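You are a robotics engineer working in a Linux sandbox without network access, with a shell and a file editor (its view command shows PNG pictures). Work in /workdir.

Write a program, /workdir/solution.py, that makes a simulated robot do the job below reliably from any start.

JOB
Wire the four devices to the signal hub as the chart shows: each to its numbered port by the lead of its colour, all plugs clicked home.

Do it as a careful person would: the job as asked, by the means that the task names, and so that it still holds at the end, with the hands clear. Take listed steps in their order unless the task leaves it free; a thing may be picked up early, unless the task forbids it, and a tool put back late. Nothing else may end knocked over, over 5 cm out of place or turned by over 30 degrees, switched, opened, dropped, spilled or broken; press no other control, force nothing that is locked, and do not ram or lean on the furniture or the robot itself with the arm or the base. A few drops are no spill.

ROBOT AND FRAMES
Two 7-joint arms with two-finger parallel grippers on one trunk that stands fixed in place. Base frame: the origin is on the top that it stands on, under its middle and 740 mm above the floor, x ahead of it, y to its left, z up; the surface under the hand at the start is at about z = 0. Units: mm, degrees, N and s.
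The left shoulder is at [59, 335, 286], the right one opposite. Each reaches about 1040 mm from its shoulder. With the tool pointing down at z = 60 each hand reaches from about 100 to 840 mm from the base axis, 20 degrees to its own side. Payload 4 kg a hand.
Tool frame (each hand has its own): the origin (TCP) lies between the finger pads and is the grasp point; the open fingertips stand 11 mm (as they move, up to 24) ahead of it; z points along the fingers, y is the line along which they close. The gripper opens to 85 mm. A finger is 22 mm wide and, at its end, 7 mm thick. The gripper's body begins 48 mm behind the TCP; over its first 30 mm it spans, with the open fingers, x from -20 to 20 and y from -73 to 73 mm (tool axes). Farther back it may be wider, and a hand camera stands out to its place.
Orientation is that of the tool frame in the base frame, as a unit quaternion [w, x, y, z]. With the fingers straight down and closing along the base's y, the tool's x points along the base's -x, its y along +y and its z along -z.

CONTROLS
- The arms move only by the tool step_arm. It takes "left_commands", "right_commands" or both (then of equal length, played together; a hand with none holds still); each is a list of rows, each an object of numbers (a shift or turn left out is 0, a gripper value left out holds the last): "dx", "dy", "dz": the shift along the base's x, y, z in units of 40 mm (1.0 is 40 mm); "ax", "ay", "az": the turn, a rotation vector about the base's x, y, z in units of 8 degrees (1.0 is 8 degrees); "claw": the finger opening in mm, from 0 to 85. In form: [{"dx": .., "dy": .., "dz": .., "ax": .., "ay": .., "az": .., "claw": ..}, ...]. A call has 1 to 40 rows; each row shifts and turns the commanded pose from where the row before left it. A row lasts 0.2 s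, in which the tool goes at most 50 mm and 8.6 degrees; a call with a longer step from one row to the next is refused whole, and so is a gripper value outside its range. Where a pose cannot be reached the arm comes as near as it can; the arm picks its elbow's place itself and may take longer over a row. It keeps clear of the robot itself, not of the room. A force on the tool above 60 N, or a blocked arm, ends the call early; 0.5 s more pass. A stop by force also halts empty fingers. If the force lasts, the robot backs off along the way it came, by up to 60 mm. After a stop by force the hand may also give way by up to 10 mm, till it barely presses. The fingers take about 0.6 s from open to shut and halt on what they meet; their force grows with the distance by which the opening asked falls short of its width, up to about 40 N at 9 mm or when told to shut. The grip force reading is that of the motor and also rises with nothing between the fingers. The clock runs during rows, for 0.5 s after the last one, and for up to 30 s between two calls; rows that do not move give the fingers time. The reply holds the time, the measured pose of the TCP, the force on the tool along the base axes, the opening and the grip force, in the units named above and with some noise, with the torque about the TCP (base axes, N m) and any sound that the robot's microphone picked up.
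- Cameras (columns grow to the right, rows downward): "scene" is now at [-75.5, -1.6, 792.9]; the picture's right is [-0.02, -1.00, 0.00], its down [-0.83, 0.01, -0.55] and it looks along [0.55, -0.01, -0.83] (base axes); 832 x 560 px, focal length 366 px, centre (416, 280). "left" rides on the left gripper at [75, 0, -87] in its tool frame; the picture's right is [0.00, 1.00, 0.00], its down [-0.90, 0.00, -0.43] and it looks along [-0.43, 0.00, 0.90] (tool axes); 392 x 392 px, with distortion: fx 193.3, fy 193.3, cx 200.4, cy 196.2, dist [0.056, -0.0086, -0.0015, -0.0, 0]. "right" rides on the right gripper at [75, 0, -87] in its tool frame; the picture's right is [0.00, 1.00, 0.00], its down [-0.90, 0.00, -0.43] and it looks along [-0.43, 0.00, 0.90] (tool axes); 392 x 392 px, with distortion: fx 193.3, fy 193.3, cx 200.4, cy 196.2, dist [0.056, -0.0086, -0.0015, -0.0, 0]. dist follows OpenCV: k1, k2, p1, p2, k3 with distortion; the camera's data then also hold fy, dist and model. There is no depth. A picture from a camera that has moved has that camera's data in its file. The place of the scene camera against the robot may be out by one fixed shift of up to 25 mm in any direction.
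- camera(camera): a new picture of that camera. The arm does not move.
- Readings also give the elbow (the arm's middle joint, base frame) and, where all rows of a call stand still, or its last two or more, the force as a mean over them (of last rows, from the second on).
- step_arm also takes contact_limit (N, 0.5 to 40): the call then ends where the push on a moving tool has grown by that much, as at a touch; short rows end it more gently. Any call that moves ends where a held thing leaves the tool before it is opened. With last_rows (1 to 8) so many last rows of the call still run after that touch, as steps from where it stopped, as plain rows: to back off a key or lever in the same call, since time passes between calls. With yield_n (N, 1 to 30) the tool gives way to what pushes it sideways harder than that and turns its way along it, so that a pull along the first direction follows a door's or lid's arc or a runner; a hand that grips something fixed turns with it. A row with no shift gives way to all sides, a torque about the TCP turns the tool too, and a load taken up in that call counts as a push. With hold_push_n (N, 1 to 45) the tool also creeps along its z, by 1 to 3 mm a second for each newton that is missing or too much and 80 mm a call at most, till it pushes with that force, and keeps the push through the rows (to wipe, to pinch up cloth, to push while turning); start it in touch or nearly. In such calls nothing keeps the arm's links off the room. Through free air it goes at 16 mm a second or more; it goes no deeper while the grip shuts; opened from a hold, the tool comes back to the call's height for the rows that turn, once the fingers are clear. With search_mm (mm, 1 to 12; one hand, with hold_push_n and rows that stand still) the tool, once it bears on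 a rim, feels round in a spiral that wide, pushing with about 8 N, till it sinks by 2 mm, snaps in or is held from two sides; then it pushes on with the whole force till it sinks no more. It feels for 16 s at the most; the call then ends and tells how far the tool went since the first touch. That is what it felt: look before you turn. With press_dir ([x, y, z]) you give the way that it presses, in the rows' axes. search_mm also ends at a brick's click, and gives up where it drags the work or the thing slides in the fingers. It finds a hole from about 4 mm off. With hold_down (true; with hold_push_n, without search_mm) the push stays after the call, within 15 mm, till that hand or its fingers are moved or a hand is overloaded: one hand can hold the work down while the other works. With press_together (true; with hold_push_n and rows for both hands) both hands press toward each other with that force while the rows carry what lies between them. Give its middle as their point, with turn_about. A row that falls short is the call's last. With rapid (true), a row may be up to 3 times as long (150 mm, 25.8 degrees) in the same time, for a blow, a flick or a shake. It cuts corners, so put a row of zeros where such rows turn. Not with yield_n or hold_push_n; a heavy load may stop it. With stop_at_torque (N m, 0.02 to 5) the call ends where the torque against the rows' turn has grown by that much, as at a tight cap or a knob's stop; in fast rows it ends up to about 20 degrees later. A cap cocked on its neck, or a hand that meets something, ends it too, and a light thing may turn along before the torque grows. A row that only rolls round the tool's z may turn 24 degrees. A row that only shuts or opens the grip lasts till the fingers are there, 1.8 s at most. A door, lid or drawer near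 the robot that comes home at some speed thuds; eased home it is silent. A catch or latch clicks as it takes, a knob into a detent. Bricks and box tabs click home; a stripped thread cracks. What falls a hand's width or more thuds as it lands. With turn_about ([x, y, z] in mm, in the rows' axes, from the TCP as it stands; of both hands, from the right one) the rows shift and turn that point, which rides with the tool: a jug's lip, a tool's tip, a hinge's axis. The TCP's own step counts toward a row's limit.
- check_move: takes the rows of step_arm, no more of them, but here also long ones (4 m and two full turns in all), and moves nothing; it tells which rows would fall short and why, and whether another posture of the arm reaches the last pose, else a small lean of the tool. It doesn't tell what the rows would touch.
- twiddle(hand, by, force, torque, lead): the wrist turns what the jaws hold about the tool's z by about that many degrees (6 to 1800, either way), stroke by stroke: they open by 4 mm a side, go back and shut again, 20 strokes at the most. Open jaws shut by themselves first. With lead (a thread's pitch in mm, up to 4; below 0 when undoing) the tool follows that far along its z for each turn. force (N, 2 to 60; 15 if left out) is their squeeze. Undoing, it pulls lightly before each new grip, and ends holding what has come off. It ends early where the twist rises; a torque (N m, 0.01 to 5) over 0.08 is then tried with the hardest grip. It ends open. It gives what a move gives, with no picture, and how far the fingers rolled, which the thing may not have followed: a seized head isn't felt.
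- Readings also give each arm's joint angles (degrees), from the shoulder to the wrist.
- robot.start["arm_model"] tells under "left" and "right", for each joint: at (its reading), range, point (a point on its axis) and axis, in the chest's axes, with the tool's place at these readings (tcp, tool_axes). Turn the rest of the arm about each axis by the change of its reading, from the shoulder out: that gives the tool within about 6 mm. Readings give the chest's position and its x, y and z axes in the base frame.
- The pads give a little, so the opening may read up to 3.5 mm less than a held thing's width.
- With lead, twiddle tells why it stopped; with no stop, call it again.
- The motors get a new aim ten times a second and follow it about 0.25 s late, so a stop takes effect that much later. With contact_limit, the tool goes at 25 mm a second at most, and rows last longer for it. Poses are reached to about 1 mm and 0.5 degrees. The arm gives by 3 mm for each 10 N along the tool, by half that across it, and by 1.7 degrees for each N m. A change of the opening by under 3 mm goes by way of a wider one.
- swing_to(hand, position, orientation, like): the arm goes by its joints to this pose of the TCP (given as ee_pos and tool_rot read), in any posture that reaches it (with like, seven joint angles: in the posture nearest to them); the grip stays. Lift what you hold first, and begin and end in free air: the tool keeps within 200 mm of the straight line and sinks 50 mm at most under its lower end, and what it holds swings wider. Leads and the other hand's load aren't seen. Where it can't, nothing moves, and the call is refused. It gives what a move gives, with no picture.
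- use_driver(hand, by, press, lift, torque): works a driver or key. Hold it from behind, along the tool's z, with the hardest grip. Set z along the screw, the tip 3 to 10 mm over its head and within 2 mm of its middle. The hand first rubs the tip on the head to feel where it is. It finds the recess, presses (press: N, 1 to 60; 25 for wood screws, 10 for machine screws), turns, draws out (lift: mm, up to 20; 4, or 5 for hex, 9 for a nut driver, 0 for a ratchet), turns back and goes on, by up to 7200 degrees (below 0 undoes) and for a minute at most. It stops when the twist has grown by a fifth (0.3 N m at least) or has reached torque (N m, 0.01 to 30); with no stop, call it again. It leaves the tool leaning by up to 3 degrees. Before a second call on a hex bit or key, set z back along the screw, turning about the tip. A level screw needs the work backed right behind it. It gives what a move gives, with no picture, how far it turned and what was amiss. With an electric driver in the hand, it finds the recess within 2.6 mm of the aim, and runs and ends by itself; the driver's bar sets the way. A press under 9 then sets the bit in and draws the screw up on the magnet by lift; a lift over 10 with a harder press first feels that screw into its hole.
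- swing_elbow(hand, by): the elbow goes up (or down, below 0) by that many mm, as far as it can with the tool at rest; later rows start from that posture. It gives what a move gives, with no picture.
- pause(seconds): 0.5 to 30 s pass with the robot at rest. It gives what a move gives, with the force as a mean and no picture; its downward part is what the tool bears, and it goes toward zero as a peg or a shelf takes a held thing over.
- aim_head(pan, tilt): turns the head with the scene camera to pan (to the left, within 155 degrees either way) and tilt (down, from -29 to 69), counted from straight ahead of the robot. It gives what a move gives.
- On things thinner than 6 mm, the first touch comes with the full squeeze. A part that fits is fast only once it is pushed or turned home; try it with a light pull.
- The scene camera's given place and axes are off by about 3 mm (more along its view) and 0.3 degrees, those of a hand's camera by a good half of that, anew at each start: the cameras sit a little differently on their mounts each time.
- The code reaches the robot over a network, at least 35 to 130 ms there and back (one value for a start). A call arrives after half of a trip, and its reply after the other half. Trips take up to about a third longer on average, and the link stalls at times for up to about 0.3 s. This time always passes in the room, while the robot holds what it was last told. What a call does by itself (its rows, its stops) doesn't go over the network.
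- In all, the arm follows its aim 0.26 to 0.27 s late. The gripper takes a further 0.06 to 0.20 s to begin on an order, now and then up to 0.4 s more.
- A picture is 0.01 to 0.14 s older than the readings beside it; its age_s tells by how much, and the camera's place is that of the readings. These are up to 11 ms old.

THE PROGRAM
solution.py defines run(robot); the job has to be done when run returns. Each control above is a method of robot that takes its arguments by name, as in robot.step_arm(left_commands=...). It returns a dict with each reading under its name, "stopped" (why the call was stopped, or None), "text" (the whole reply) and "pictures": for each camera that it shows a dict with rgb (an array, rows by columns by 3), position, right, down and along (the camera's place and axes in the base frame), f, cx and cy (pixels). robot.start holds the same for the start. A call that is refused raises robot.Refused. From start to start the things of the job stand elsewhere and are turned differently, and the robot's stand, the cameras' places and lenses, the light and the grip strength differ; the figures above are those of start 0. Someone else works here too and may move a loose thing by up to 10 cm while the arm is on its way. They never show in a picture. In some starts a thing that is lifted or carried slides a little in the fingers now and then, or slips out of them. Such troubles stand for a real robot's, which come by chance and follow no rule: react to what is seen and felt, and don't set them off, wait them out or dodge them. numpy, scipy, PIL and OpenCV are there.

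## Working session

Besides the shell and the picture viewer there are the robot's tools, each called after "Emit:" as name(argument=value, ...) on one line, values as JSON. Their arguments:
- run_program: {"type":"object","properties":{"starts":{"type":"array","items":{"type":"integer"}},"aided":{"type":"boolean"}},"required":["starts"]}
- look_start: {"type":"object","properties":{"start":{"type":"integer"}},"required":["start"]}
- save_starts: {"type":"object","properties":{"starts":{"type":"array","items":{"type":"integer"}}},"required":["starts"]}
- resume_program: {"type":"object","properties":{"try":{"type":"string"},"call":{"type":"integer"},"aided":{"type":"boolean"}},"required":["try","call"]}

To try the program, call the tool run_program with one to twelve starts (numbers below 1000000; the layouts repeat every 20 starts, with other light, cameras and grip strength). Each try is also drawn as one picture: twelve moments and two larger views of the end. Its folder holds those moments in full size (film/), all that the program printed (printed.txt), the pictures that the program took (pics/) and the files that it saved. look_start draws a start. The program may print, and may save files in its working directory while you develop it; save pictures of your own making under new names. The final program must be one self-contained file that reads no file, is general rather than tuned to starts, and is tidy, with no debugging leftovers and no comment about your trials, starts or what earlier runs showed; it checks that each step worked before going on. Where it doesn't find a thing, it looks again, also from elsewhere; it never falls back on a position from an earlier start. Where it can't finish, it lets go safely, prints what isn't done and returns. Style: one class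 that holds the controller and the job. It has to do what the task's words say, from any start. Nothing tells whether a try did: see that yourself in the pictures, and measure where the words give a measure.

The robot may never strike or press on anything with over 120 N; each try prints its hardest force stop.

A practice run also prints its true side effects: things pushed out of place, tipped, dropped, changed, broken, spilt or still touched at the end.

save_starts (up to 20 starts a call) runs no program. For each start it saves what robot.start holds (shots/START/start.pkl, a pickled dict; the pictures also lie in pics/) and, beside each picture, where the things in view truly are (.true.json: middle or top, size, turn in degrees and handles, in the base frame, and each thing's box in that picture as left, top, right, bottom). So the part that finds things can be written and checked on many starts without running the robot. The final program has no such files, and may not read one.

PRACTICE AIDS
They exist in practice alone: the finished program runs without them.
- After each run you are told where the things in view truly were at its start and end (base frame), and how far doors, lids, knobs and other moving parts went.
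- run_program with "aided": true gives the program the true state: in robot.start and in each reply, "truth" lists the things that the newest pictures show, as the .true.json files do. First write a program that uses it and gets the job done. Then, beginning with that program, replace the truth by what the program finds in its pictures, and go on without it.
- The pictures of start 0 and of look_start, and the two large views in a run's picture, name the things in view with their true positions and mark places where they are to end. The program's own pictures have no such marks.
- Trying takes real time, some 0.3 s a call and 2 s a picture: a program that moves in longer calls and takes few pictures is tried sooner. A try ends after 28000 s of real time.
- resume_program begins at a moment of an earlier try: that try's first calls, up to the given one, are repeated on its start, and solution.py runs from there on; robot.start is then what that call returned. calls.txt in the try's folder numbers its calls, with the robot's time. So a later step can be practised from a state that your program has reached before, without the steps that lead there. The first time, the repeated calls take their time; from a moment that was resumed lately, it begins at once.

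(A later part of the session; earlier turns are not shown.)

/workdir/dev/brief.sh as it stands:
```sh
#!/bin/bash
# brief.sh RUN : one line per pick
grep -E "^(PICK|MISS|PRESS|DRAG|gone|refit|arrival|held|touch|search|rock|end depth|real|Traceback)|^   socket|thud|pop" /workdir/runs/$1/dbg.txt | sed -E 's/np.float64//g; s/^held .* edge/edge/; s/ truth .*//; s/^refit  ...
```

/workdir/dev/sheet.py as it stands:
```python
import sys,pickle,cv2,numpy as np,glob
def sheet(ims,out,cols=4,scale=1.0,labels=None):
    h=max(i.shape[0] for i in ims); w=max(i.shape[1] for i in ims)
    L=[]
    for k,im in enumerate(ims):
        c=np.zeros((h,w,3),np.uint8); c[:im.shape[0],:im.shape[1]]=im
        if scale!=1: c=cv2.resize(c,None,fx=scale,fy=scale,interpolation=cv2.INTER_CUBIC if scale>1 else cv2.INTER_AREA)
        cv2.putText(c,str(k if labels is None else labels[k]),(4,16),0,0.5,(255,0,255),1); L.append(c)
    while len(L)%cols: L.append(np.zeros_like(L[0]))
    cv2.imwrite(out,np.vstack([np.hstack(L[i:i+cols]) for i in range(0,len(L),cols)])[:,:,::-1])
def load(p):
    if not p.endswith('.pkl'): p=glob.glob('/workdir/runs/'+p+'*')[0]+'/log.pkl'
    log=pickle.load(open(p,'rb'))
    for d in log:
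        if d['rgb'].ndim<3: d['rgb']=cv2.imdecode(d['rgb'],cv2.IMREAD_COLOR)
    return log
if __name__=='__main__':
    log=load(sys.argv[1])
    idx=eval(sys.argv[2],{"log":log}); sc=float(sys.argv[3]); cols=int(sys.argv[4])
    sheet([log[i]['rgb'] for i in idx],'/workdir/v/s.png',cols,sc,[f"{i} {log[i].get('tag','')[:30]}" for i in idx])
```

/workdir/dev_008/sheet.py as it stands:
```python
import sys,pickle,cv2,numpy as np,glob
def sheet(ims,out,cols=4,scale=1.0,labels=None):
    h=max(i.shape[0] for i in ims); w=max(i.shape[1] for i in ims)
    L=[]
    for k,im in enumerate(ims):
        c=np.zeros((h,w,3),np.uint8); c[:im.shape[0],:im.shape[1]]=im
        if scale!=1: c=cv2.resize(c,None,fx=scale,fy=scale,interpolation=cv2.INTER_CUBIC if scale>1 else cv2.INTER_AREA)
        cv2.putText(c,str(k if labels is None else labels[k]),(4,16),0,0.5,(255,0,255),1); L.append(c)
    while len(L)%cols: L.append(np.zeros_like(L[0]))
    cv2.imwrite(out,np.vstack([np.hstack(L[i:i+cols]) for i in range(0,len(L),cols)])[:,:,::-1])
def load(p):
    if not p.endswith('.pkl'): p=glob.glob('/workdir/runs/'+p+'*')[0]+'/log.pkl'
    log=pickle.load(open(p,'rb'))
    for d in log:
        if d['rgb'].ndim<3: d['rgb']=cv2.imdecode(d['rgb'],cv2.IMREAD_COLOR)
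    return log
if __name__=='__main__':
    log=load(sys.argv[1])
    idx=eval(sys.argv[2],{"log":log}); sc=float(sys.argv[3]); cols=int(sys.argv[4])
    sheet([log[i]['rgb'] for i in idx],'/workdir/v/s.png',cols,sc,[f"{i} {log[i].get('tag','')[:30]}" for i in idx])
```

```bash
cd /workdir; ls runs; for r in 010_start16 010_start18 010_start2 010_start5; do echo "== $r"; dev/brief.sh $r; done
```

```text
002_start16
003_start16
004_start16
005_start0
005_start4
006_start16
007_start0
007_start16
007_start9
008_start16
008_start18
009_start16
010_start16
010_start18
010_start2
010_start5
== 010_start16
PICK red [ 58. 158. 8.] to 4 [ 22. 295. 45.] 3.0 left 20 7 32|m0.92 pitch 0/0.|arrival 2.6|edge 0.0|touch 8.5|end 13.6 True
PICK red [105. 185. 8.] to 3 [22. 68. 45.] 5.0 left 20 0 32|m0.92 pitch 0/0.|arrival 0.7|edge 0.5|touch 8.1|end 12.3 True
PICK blue [150. 82. 8.] to 5 [ 22. 180. 45.] 3.2 left 20 0 32|m0.94 pitch 0/0.|arrival 1.2|edge 2.5|touch 7.8|end 12.7 True
PICK yellow [100. -25. 8.] to None [142. -68. 8.] 4.5 right 20 0 32|m0.9 pitch 0/0.|arrival 2.1
PICK blue [178. 17. 8.] to 1 [ 22. -23. 45.] 2.1 left 20 0 32|m0.92 pitch 0/0.|arrival 2.6|edge 1.25|touch 7.6|end 13.2 True
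PICK green [ 42. -156. 8.] to None [ 85. -114. 8.] 5.7 left 27 0 32|m0.78 pitch 0/0.|arrival 2.7
PICK green [ 84. -119. 8.] to 7 [ 22. -300. 45.] 9.1 right 20 0 47.5|m0.72 pitch 0/0.|arrival 1.4|MISS
PICK green [ 84. -116. 8.] to 7 [ 22. -300. 45.] 3.3 right 20 0 32|m0.79 pitch 0/0.|arrival 12.0|MISS
PICK green [ 84. -114. 8.] to 7 [ 22. -300. 45.] 5.0 right 20 0 32|m0.81 pitch 0/0.|arrival 11.0|MISS
PICK green [ 88. -147. 8.] to 2 [22. 22. 45.] 12.0 right 20 7 32|m0.51 pitch 0/0.|arrival 0.7|edge 12.0|MISS
PICK green [90. 26. 8.] to 7 [ 22. -300. 45.] 6.4 right 14 7 47.5|m0.92 pitch 0/3.|arrival 1.6|edge -2.0|touch 1.9|search 16.6|MISS
PICK green [ 22. -306. 38.] to 7 [ 22. -300. 45.] 1.2 right 20 0 32|gone 0.0 [0. 0. 0.]|MISS
PICK green [71. 48. 8.] to 7 [ 22. -300. 45.] 2.2 right 20 0 32.5|m0.9 pitch 0/0.|arrival 1.1|edge 1.25|touch -6.2|search 13.5|end 13.5 True
PICK yellow [143. -66. 8.] to 6 [ 23. -180. 46.] 5.1 right 20 0 25|m0.89 pitch 0/0.|arrival 0.6|edge 0.5|touch 8.3|end 13.4 True
PICK yellow [151. -30. 8.] to 0 [ 22. -68. 45.] 0.0 right 20 0 32|m0.9 pitch 0/0.|arrival 2.7|edge 0.25|touch 5.3|end 13.2 True
PICK green [ 36. -281. 14.] to 2 [22. 22. 45.] 2.9 right 14 0 32|m0.75 pitch -18/18.|arrival 24.1|MISS
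PICK green [ 40. -282. 8.] to 2 [22. 22. 45.] 2.9 right 20 0 32|m0.79 pitch 0/0.|arrival 23.9|MISS
PICK green [ 40. -282. 8.] to 2 [22. 22. 45.] 4.7 right 20 0 32|m0.8 pitch 0/0.|arrival 21.6|MISS
s4 1.0|s3 0.25|s6 1.25|s0 0.25|s7 -2.75|s2 None|s5 -0.75|s1 -1.0
PRESS green 7|arrival 0.5|rock 4 False|rock 4 False|rock 4 False|rock -16 False|rock -4 False
s4 0.75|s3 0.0|s6 0.75|s0 0.0|s7 -1.75|s2 None|s5 -1.0|s1 -1.25|s4 1.5|s3 0.5|s6 1.5|s0 1.0|s7 -1.0|s2 None|s5 0.0|s1 -0.75
DRAG green ('right', array([ 70., -240., 24.]), (np.int64(96), 0, 0.0))
PICK green [ 124. -306. 8.] to 2 [22. 22. 45.] 0.0 right 20 0 32|m0.86 pitch -20/18.|arrival 2.3|edge 4.0|touch 5.6|end 11.0 True
s4 1.0|s3 0.25|s6 0.75|s0 0.5|s7 -2.0|s2 -0.5|s5 -1.0|s1 -1.5
real 1776 cpu 118|
== 010_start18
PICK green [ 66. -106. 8.] to 7 [ 23. -300. 45.] 3.5 right 14 -7 32|m0.93 pitch 0/0.|arrival 0.8|edge -0.75|touch 8.1|end 12.8 True
PICK yellow [99. 2. 8.] to 6 [ 22. -180. 45.] 3.3 right 20 0 32|m0.91 pitch 0/0.|arrival 0.5|edge 1.25|touch 7.0|end 12.2 True
PICK green [ 107. -111. 8.] to 2 [22. 23. 44.] 1.0 right 20 0 32|m0.91 pitch 0/0.|arrival 0.7|edge -2.0|touch 7.9|end 13.0 True
PICK yellow [143. 2. 8.] to 0 [ 22. -68. 45.] 0.4 right 20 0 32|m0.9 pitch 0/0.|arrival 0.7|edge 0.25|touch 6.9|end 11.8 True
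PICK red [ 38. 176. 8.] to None [ 81. 134. 8.] 5.9 right 27 0 32|m0.85 pitch 0/0.|arrival 0.9
PICK red [ 93. 155. 15.] to 4 [ 23. 295. 45.] 6.3 left 27 -7 32|m0.7 pitch 0/0.|arrival 12.6|MISS
PICK red [ 92. 158. 11.] to 4 [ 23. 295. 45.] 8.4 left 34 -7 32|m0.71 pitch 0/0.|arrival 13.0|MISS
PICK red [ 92. 158. 12.] to 4 [ 23. 295. 45.] 10.0 left 27 -7 32|m0.7 pitch 0/0.|arrival 12.7|MISS
PICK blue [201. 87. 8.] to 1 [ 22. -23. 44.] 10.8 left 14 0 32|m0.94 pitch 0/0.|arrival 0.6|edge 2.75|touch 6.7|end 11.9 True
PICK blue [67. 65. 8.] to 5 [ 22. 180. 45.] 10.1 left 20 0 32|m0.92 pitch 0/0.|arrival 0.6|edge -0.75|touch 9.0|end 13.5 True
PICK red [ 81. 145. 8.] to 4 [ 23. 295. 45.] 4.9 right 14 0 32|m0.67 pitch 0/0.|arrival 14.0|MISS
PICK red [ 81. 144. 8.] to 4 [ 23. 295. 45.] 8.0 right 14 7 40.0|m0.62 pitch 0/0.|arrival 12.1|MISS
PICK red [ 81. 145. 8.] to 4 [ 23. 295. 45.] 8.6 right 14 0 32|m0.68 pitch 0/0.|arrival 12.6|MISS
s4 None|s3 None|s6 1.5|s0 0.5|s7 0.75|s2 -0.25|s5 -0.5|s1 -0.5
DRAG red ('right', array([ 89., 206., 24.]), (np.int64(306), 0, 0.0))
PICK red [173. 189. 8.] to 3 [22. 68. 45.] 8.1 right 20 0 32|m0.92 pitch 0/0.|arrival 1.2|edge -1.5|touch 7.8|end 12.9 True
PICK red [ 55. 157. 8.] to 4 [ 23. 295. 45.] 2.9 right 20 7 25|m0.92 pitch 0/0.|arrival 0.8|edge 0.0|touch 7.4|end 12.1 True
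s4 2.25|s3 1.5|s6 1.75|s0 1.5|s7 1.25|s2 1.0|s5 0.0|s1 0.5
real 1156 cpu 90|
== 010_start2
PICK green [ 74. -127. 8.] to 7 [ 21. -300. 45.] 3.8 left 14 -7 32|m0.9 pitch 0/0.|arrival 1.0|edge 1.25|touch 6.8|end 13.2 True
PICK red [81. 45. 8.] to 4 [ 21. 295. 45.] 8.6 left 14 0 47.5|m0.84 pitch 0/0.|arrival 0.5|edge 3.5|touch 4.0|search 7.2|end 9.1 True
PICK red [104. 26. 8.] to 3 [22. 68. 45.] 2.0 left 20 0 32|m0.91 pitch 0/0.|arrival 0.8|edge -1.25|touch 9.3|end 14.6 True
PICK green [ 123. -185. 8.] to 2 [22. 22. 45.] 1.3 left 20 0 32|m0.9 pitch 0/0.|arrival 0.6|edge 1.25|touch 7.7|end 13.3 True
PICK yellow [162. -40. 8.] to 6 [ 22. -180. 45.] 3.4 left 20 0 32|m0.89 pitch 0/0.|arrival 0.6|edge 2.5|touch 7.0|end 12.1 True
PICK yellow [198. -22. 8.] to 0 [ 22. -68. 45.] 1.1 left 20 0 32|m0.89 pitch 0/0.|arrival 0.6|edge 2.0|touch 6.8|end 11.7 True
PICK blue [175. 66. 8.] to 5 [ 22. 180. 46.] 3.6 left 14 0 32|m0.94 pitch 0/0.|arrival 1.4|edge 2.0|touch 8.1|end 14.1 True
PICK blue [219. 86. 8.] to 1 [ 22. -22. 45.] 2.2 left 20 -7 32|m0.92 pitch 0/0.|arrival 0.8|edge 1.5|touch 8.9|end 13.7 True
s4 -0.25|s3 1.0|s6 0.75|s0 1.0|s7 -0.5|s2 0.5|s5 0.0|s1 0.25
real 793 cpu 39|
== 010_start5
PICK green [133. -22. 8.] to 6 [ 22. -300. 45.] 1.0 right 20 0 32|m0.91 pitch 0/0.|arrival 1.4|edge 0.0|touch 7.7|end 13.0 True
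PICK yellow [ 164. -112. 8.] to 7 [ 22. -180. 45.] 4.3 right 20 0 25|m0.9 pitch 0/0.|arrival 0.6|edge 1.75|touch 6.0|end 11.1 True
PICK green [174. -36. 8.] to 2 [22. 23. 45.] 0.8 right 20 0 32|m0.91 pitch 0/0.|arrival 1.2|edge 0.0|touch 7.9|end 12.9 True
PICK yellow [ 204. -127. 8.] to 0 [ 22. -67. 45.] 0.4 right 20 0 32|m0.91 pitch 0/0.|arrival 1.7|edge 1.75|touch 6.7|end 11.5 True
PICK red [ 53. 142. 8.] to 5 [ 22. 295. 45.] 6.6 right 14 7 40.0|m0.93 pitch 0/0.|arrival 1.0|edge 5.25|MISS
PICK red [ 97. 295. 8.] to 5 [ 22. 295. 45.] 4.0 right 14 0 32|m0.93 pitch 0/1.|arrival 1.1|edge 0.25|touch 8.0|end 12.3 True
PICK red [113. 144. 8.] to 3 [22. 67. 45.] 3.0 right 14 0 32|m0.93 pitch 0/0.|arrival 0.7|edge 0.5|touch 7.5|end 12.4 True
PICK blue [171. 82. 8.] to 4 [ 22. 180. 45.] 3.6 right 20 0 32|m0.93 pitch 0/0.|arrival 1.1|edge -0.5|touch 7.8|end 13.4 True
PICK blue [214. 66. 8.] to 1 [ 22. -23. 45.] 1.9 left 20 7 32|m0.93 pitch 0/0.|arrival 2.1|edge 1.5|touch 8.5|end 13.9 True
s5 1.25|s3 1.75|s7 1.0|s0 1.5|s6 0.75|s2 0.75|s4 0.5|s1 0.75
real 847 cpu 45|
```

```bash
cd /workdir && cat > dev/crop.py <<'E'
import sys; sys.path.insert(0,'/workdir/dev')
from sheet import *
run=sys.argv[1]; log=load(run); idx=eval(sys.argv[2],{'log':log}); cols=int(sys.argv[3]) if len(sys.argv)>3 else 4
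sheet([log[i]['rgb'][40:270,70:330] if log[i]['tag'].startswith(('look_again','unsh')) else cv2.resize(log[i]['rgb'][:260],(260,172),interpolation=cv2.INTER_AREA) for i in idx],'/workdir/v/s.png',cols,1500/cols/260,[f"{i} {log[i].get('tag','')[:10]}" for i in idx])
E
grep -E "^PICK|pic .*look_again" runs/010_start16/dbg.txt | cut -c1-70 | tr '\n' ' ' | sed 's/PICK/\nPICK/g' | tr -s ' '; python3 dev/crop.py 010_start16 "[i for i,d in enumerate(log) if d['tag'].startswith('look_again')][5:]" 4
```

```text
PICK red [ 58. 158. 8.] to 4 [ 22. 295. 45.] 3.0 left 20 7 32 [pic 14] #38 look_again/handle 
PICK red [105. 185. 8.] to 3 [22. 68. 45.] 5.0 left 20 0 32 [pic 19] #60 look_again/handle 
PICK blue [150. 82. 8.] to 5 [ 22. 180. 45.] 3.2 left 20 0 32 [pic 24] #81 look_again/handle 
PICK yellow [100. -25. 8.] to None [142. -68. 8.] 4.5 right 20 0 3 [pic 29] #105 look_again/handle 
PICK blue [178. 17. 8.] to 1 [ 22. -23. 45.] 2.1 left 20 0 32 [pic 33] #123 look_again/handle 
PICK green [ 42. -156. 8.] to None [ 85. -114. 8.] 5.7 left 27 [pic 38] #145 look_again/handle 
PICK green [ 84. -119. 8.] to 7 [ 22. -300. 45.] 9.1 right 20 0 [pic 42] #165 look_again/handle 
PICK green [ 84. -116. 8.] to 7 [ 22. -300. 45.] 3.3 right 20 0 [pic 46] #181 look_again/handle 
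PICK green [ 84. -114. 8.] to 7 [ 22. -300. 45.] 5.0 right 20 0 [pic 50] #195 look_again/handle 
PICK green [ 88. -147. 8.] to 2 [22. 22. 45.] 12.0 right 20 7 32 [pic 54] #209 look_again/handle 
PICK green [90. 26. 8.] to 7 [ 22. -300. 45.] 6.4 right 14 7 47.5 [pic 59] #228 look_again/handle 
PICK green [ 22. -306. 38.] to 7 [ 22. -300. 45.] 1.2 right 20 0 [pic 64] #249 look_again/handle 
PICK green [71. 48. 8.] to 7 [ 22. -300. 45.] 2.2 right 20 0 32.5 [pic 68] #257 look_again/handle 
PICK yellow [143. -66. 8.] to 6 [ 23. -180. 46.] 5.1 right 20 0 2 [pic 73] #278 look_again/handle 
PICK yellow [151. -30. 8.] to 0 [ 22. -68. 45.] 0.0 right 20 0 32 [pic 78] #299 look_again/handle 
PICK green [ 36. -281. 14.] to 2 [22. 22. 45.] 2.9 right 14 0 32 [pic 83] #321 look_again/handle 
PICK green [ 40. -282. 8.] to 2 [22. 22. 45.] 2.9 right 20 0 32 [pic 87] #334 look_again/handle 
PICK green [ 40. -282. 8.] to 2 [22. 22. 45.] 4.7 right 20 0 32 [pic 91] #348 look_again/handle 
PICK green [ 124. -306. 8.] to 2 [22. 22. 45.] 0.0 right 20 0 32 [pic 122] #441 look_again/handle 
```

View /workdir/v/s.png

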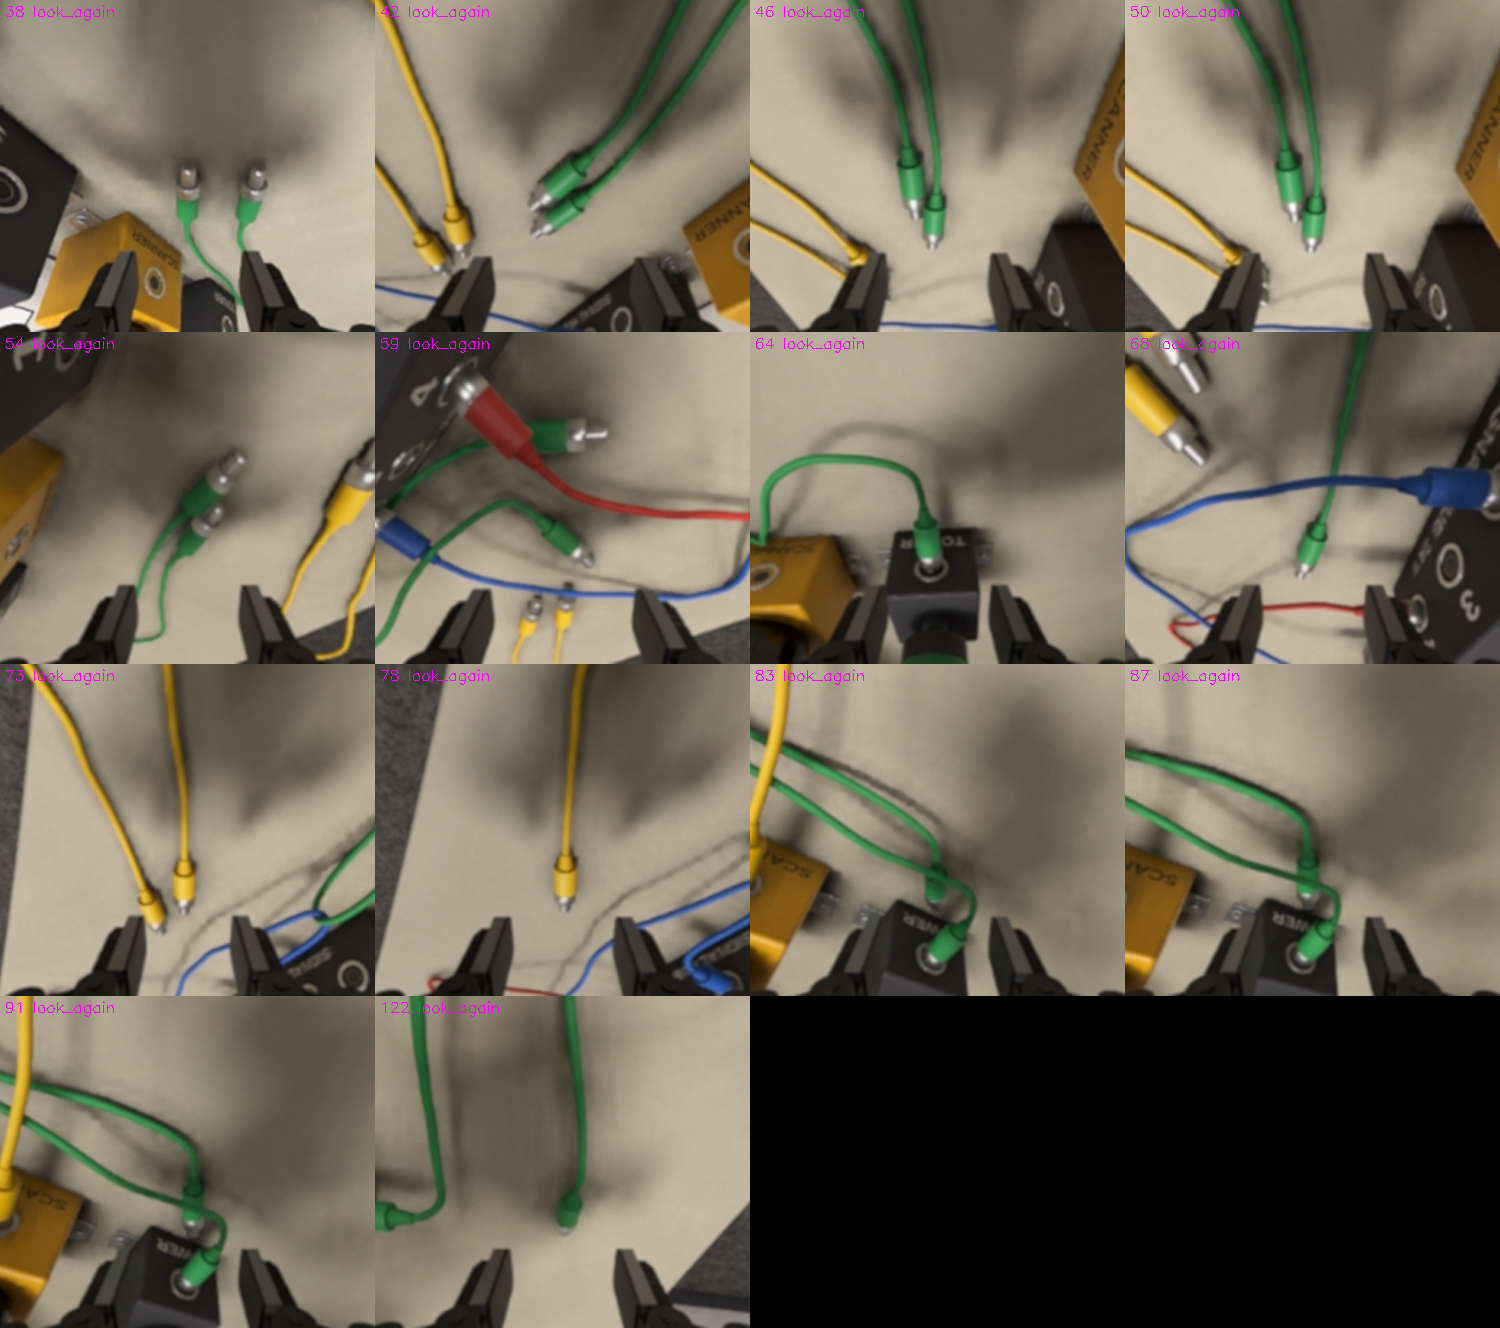

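```bash
cd /workdir/dev && wc -l p*.py && cat build.sh && cat p0_head.py p1_motion.py
```

```text
  163 p0_head.py
  143 p1_motion.py
  185 p2_survey.py
   81 p3_chart.py
  220 p4_plugs.py
  265 p5_plan.py
  216 p6_job.py
 1273 total
#!/bin/bash
cd /workdir; cat dev/p[0-9]_*.py > dev/core_dbg.py; grep -v -E '^\s*(for p in plugs: )?dbg\(' dev/core_dbg.py > dev/core.py
cat dev/core_dbg.py dev/harness.py dev/$1 > solution.py; python3 -m py_compile solution.py dev/core.py
"""Wire four devices to a signal hub as the chart behind them shows.

Lengths are mm, angles degrees, forces N. Besides the base frame there is a bench frame: its
origin lies on the table under the middle of the hub's ports, n points out of the sockets,
u runs along the row (to the right for one who faces the sockets) and z points up.
"""
import itertools
from collections import Counter, namedtuple

import cv2
import numpy as np
from scipy import ndimage
from scipy.optimize import least_squares
from scipy.spatial.transform import Rotation

HANDS = ("left", "right")
UP = np.array([0.0, 0.0, 1.0])

# The robot.
SHOULDERS = {"left": np.array([60.0, 330.0, 286.0]), "right": np.array([60.0, -330.0, 286.0])}
UPPER_ARM, FOREARM, WRIST_TO_TCP = 421.0, 314.5, 310.0
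CAMERA_IN_TOOL = np.array([75.0, 0.0, -87.0])
CAMERA_TILT = 25.4
FINGERTIP = 23.7            # ahead of the TCP, with the fingers nearly shut
PARK_Z = 400.0
TRAVEL_Z = 310.0            # the tool clears the chart and the light tower here
CARRY_Z = 95.0              # a carried plug clears the wired leads here

# The parts.
SOCKET_Z, PORT_PITCH = 45.0, 45.0
HUES = {"red": 0.0, "yellow": 49.0, "green": 146.0, "blue": 223.0}
# A plug's pieces as (place along its axis, radius) at both ends; 0 is the coloured body's middle.
BODY = ((-12.0, 7.5), (12.0, 7.5))
BOOT = ((-20.5, 2.9), (-12.0, 4.8))
STUB = ((-26.0, 2.2), (-20.5, 2.2))
COLLAR = ((12.0, 8.0), (22.0, 8.0))
NOSE = ((22.0, 4.5), (34.0, 4.5))
PLUG_RADIUS, SEATED_N, TIP = 8.0, 22.0, 34.0
CABLE_RADIUS, CABLE_LENGTH = 2.25, 430.0

# A tool pose in the base frame. yaw is where the camera's side of the hand points, lean tips
# the hand toward that side, and roll tips it about the level line through the fingers.
Pose = namedtuple("Pose", "p yaw lean roll", defaults=(0.0,))
# A plug: the middle of its body, the way its nose points, and how well a picture bears that out.
Plug = namedtuple("Plug", "colour p axis match", defaults=(0.0,))
# A way to pick a plug up, and where it is then to be: in a socket or, with none, on the table.
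Pick = namedtuple("Pick", "cost hand pose opening plug goal socket")


class Unfinished(Exception):
    """The job cannot go on."""


def wrap(angle):
    return (angle + 180.0) % 360.0 - 180.0


def unit(v):
    return v / np.linalg.norm(v, axis=-1, keepdims=True)


def heading(yaw):
    return np.array([np.cos(np.radians(yaw)), np.sin(np.radians(yaw)), 0.0])


def bearing(v):
    return float(np.degrees(np.arctan2(v[1], v[0])))


def tool_axes(pose):
    """The tool's x, y and z as the columns of a matrix."""
    turn = Rotation.from_euler("ZXY", [pose.yaw, pose.roll, pose.lean], degrees=True)
    return turn.as_matrix() * [1.0, -1.0, -1.0]


def project(pic, points):
    """Pixels of points of the base frame; NaN for those out of the lens's field."""
    offset = np.asarray(points, float) - pic["position"]
    depth = offset @ pic["along"]
    depth = np.where(depth > 1.0, depth, np.nan)
    x, y = offset @ pic["right"] / depth, offset @ pic["down"] / depth
    k1, k2, p1, p2, k3 = pic.get("dist", np.zeros(5))
    r = x * x + y * y
    gain = np.where(r < 3.0, 1 + r * (k1 + r * (k2 + r * k3)), np.nan)
    x, y = (x * gain + 2 * p1 * x * y + p2 * (r + 2 * x * x),
            y * gain + p1 * (r + 2 * y * y) + 2 * p2 * x * y)
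    return np.stack([x * pic["f"] + pic["cx"], y * pic.get("fy", pic["f"]) + pic["cy"]], -1)


def sight_lines(pic, pixels):
    """Unit vectors from the camera through the pixels."""
    pixels = np.asarray(pixels, float)
    lens = np.array([[pic["f"], 0, pic["cx"]], [0, pic.get("fy", pic["f"]), pic["cy"]], [0, 0, 1]])
    flat = cv2.undistortPoints(pixels.reshape(-1, 1, 2), lens, pic.get("dist", np.zeros(5)))
    flat = flat.reshape(pixels.shape)
    return unit(flat[..., :1] * pic["right"] + flat[..., 1:] * pic["down"] + pic["along"])


def at_height(pic, pixels, z):
    """Where the sight lines through the pixels reach the height z."""
    lines = sight_lines(pic, pixels)
    return pic["position"] + lines * (z - pic["position"][2]) / lines[..., 2:]


def plane_grid(origin, right, down, width, height, step):
    """Points of a plane, laid out like a picture that is centred on origin."""
    a, b = np.meshgrid(np.arange(-width / 2, width / 2, step), np.arange(-height / 2, height / 2, step))
    return origin + a[..., None] * right + b[..., None] * down


def sample(pic, image, grid):
    """What image, which has the pixels of pic, shows at a grid of points; 0 outside it."""
    pixels = np.nan_to_num(project(pic, grid), nan=-9.0).astype(np.float32)
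    return cv2.remap(image, pixels[..., 0], pixels[..., 1], cv2.INTER_LINEAR)


def disc(radius):
    size = 2 * int(round(radius)) + 1
    return cv2.getStructuringElement(cv2.MORPH_ELLIPSE, (size, size))


def pointing(yaw, pitch):
    return heading(yaw) * np.cos(np.radians(pitch)) + UP * np.sin(np.radians(pitch))


def pitch_of(axis):
    return float(np.degrees(np.arcsin(axis[2])))


def outline_distance(pic, plug, piece, pixels):
    """How many pixels each of pixels lies outside the outline of a piece of a plug."""
    side = unit(np.cross(UP, plug.axis))
    angles = np.radians(np.arange(0, 360, 15))[:, None]
    circle = np.cos(angles) * side + np.sin(angles) * np.cross(plug.axis, side)
    rim = project(pic, np.vstack([plug.p + place * plug.axis + radius * circle for place, radius in piece]))
    if np.isnan(rim).any():
        return np.full(len(pixels), 99.0)
    hull = rim[cv2.convexHull(rim.astype(np.float32), returnPoints=False)[:, 0]]
    edges = unit(np.roll(hull, -1, 0) - hull)
    outward = np.column_stack([edges[:, 1], -edges[:, 0]])
    return (pixels @ outward.T - (hull * outward).sum(1)).max(1)


class HubWiring:
    """Drives the robot and does the job."""

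    def __init__(self, robot):
        self.robot = robot
        self.state = robot.start
        self.mount = {hand: np.zeros(6) for hand in HANDS}  # how each hand camera really sits
        self.hand = None                                    # the hand that is out over the bench
        self.origin, self.yaw = None, None                  # the bench frame
        self.sockets = []                                   # the hub's four, then the devices'
        self.widths = []                                    # (u, half width) of the hub, then the devices
        self.wiring = {}                                    # colour: the numbers of its two sockets
        self.seated = {}                                    # number of a socket: the colour in it
        self.clicked = False                                # a click was heard since this was last reset
        self.in_doubt = False                               # a plug may not be where seated has it
        self.misses = []                                    # plugs as they lay when a pick failed
        self.shifts = Counter()                             # colour: how often the lead was laid elsewhere
        self.setbacks = Counter()                           # colour: how often a plug had to be put back
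        self.presses = Counter()                            # socket: how often its plug was pushed again

    # ------------------------------------------------------------------ frames and reach

    def bench(self, n, u, z):
        return self.origin + n * heading(self.yaw) + u * heading(self.yaw + 90) + z * UP

    def local(self, points):
        """n, u and z of points of the base frame."""
        return (points - self.origin) @ np.column_stack([heading(self.yaw), heading(self.yaw + 90), UP])

    @staticmethod
    def posture(hand, pose):
        """For the elbow-up posture: the degrees left to the nearest limit, and the last joint's turn."""
        axes = tool_axes(pose)
        wrist = pose.p - WRIST_TO_TCP * axes[:, 2] - SHOULDERS[hand]
        reach, azimuth = np.linalg.norm(wrist), bearing(wrist)
        cosine = (reach ** 2 - UPPER_ARM ** 2 - FOREARM ** 2) / (2 * UPPER_ARM * FOREARM)
        if abs(cosine) >= 1:
            return -20.0 * abs(cosine), wrap(pose.yaw - azimuth)
        elbow = np.degrees(np.arccos(cosine))
        shoulder = np.degrees(np.arccos(wrist[2] / reach)
                              - np.arcsin(FOREARM * np.sin(np.radians(elbow)) / reach))
        forearm = Rotation.from_euler("ZY", [azimuth, shoulder + elbow], degrees=True).as_matrix()
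        joints = forearm.T @ axes * [-1.0, -1.0, 1.0]
        bend = np.degrees(np.arccos(np.clip(joints[2, 2], -1, 1)))
        twist = bearing(joints[:, 2])
        turn = -np.degrees(np.arctan2(joints[2, 1], -joints[2, 0]))
        room = min(elbow - 14, 143 - elbow, 76 - shoulder, 115 - bend, bend - 8,
                   (100 - abs(twist)) / 2, (170 - abs(turn)) / 2, (np.hypot(*wrist[:2]) - 170) / 5)
        return room, turn

    def turn_between(self, hand, a, b):
        """The change of yaw from one pose to another, the way round that keeps the wrist within its range."""
        wanted = self.posture(hand, b)[1] - self.posture(hand, a)[1]
        return wanted + wrap(b.yaw - a.yaw - wanted)

    def route(self, hand, poses, stride=40.0):
        """Small steps through the poses."""
        steps = []
        for a, b in zip(poses, poses[1:]):
            turn = self.turn_between(hand, a, b)
            angle = np.hypot(turn, b.lean - a.lean) + abs(b.roll - a.roll)
            count = int(np.ceil(max(np.linalg.norm(b.p - a.p) / stride, angle / 7.5, 1.0)))
            steps += [Pose(a.p + t * (b.p - a.p), a.yaw + t * turn, a.lean + t * (b.lean - a.lean),
                           a.roll + t * (b.roll - a.roll)) for t in np.arange(1, count + 1) / count]
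        return steps

    def room(self, hand, poses):
        """The degrees left to the nearest joint limit along a way through the poses."""
        return min(self.posture(hand, step)[0] for step in [poses[0]] + self.route(hand, poses))

    # ------------------------------------------------------------------ moving

    def call(self, control, **arguments):
        reply = getattr(self.robot, control)(**arguments)
        self.clicked |= "snap" in str(reply.get("heard"))
        self.in_doubt |= "pop" in str(reply.get("heard"))
        if control != "camera":
            self.state = reply
        return reply

    def measured(self):
        w, x, y, z = self.state[self.hand + "_tool_rot"]
        axes = Rotation.from_quat([x, y, z, w]).as_matrix() * [1.0, -1.0, -1.0]
        yaw, roll, lean = Rotation.from_matrix(axes).as_euler("ZXY", degrees=True)
        return Pose(np.array(self.state[self.hand + "_ee_pos"]), yaw, lean, roll)

    def gap(self):
        return self.state[self.hand + "_finger_gap"]

    def send(self, rows, **options):
        self.call("step_arm", **{self.hand + "_commands": rows}, **options)

    def off(self, pose):
        """How far the hand is from a pose; a degree counts as a millimetre."""
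        now = self.measured()
        askew = Rotation.from_matrix(tool_axes(now) @ tool_axes(pose).T).magnitude()
        return max(np.linalg.norm(now.p - pose.p), np.degrees(askew))

    def move(self, *poses, claw=None, stride=40.0, **options):
        """Take the hand in use through the poses. True if it got to the last one."""
        last = self.measured()
        rows = []
        for step in self.route(self.hand, [last, *poses], stride):
            shift = (step.p - last.p) / 40.0
            turn = Rotation.from_matrix(tool_axes(step) @ tool_axes(last).T).as_rotvec(degrees=True) / 8.0
            rows.append(dict(zip(("dx", "dy", "dz", "ax", "ay", "az"), map(float, (*shift, *turn)))))
            last = step
        if claw is not None:
            rows[0]["claw"] = claw
        rows.append({})
        for first in range(0, len(rows), 40):
            self.send(rows[first:first + 40], **options)
            if self.state["stopped"]:
                return False
        return self.off(last) < 15

    def settle(self, pose):
        """Take up what is left of the way to a pose that the hand has nearly reached."""
        for _ in range(2):
            if self.off(pose) > 0.8:
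                self.move(pose, stride=10)

    def grip(self, opening):
        self.send([{"claw": opening}, {}])

    @staticmethod
    def raised(pose, z):
        return pose._replace(p=pose.p + max(z - pose.p[2], 0) * UP)

    @staticmethod
    def backed_off(pose, distance):
        return pose._replace(p=pose.p - distance * tool_axes(pose)[:, 2])

    def high_over(self, hand, pose):
        """The upright pose at travelling height over a pose, or as near to that as the arm reaches."""
        high = self.raised(pose, TRAVEL_Z)._replace(lean=0.0, roll=0.0)
        inward = unit((SHOULDERS[hand] - high.p) * [1, 1, 0])
        trials = [high._replace(p=high.p + shift * inward) for shift in range(0, 200, 15)]
        return next((trial for trial in trials if self.room(hand, [trial]) > 6), high)

    def park(self):
        """Bring the hand in use up and aside, in the elbow-up posture."""
        if not self.hand:
            return
        now = self.measured()
        self.move(self.raised(now, 170), self.high_over(self.hand, self.raised(now, PARK_Z - 30)))
        yaw = 35 * np.sign(SHOULDERS[self.hand][1])
        place = SHOULDERS[self.hand] * [1, 1, 0] + 380 * heading(yaw) + PARK_Z * UP
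        x, y, z, w = Rotation.from_matrix(tool_axes(Pose(place, yaw, 0.0))).as_quat()
        self.call("swing_to", hand=self.hand, position=place.tolist(), orientation=[w, x, y, z],
                  like=[-35, 10, 0, 90, 0, 80, 0])
        self.hand = None

    def go(self, hand, *poses, claw):
        """Bring an empty hand through poses above the bench; the other hand makes way."""
        way = []
        if hand != self.hand:
            self.park()
            self.hand = hand
            way = [self.high_over(hand, poses[0])]
        elif self.widths and self.swept_clearance(hand, [self.measured(), poses[0]], 85) < 8:
            way = [self.high_over(hand, self.measured()), self.high_over(hand, poses[0])]
        return self.move(*way, *poses, claw=claw)
```

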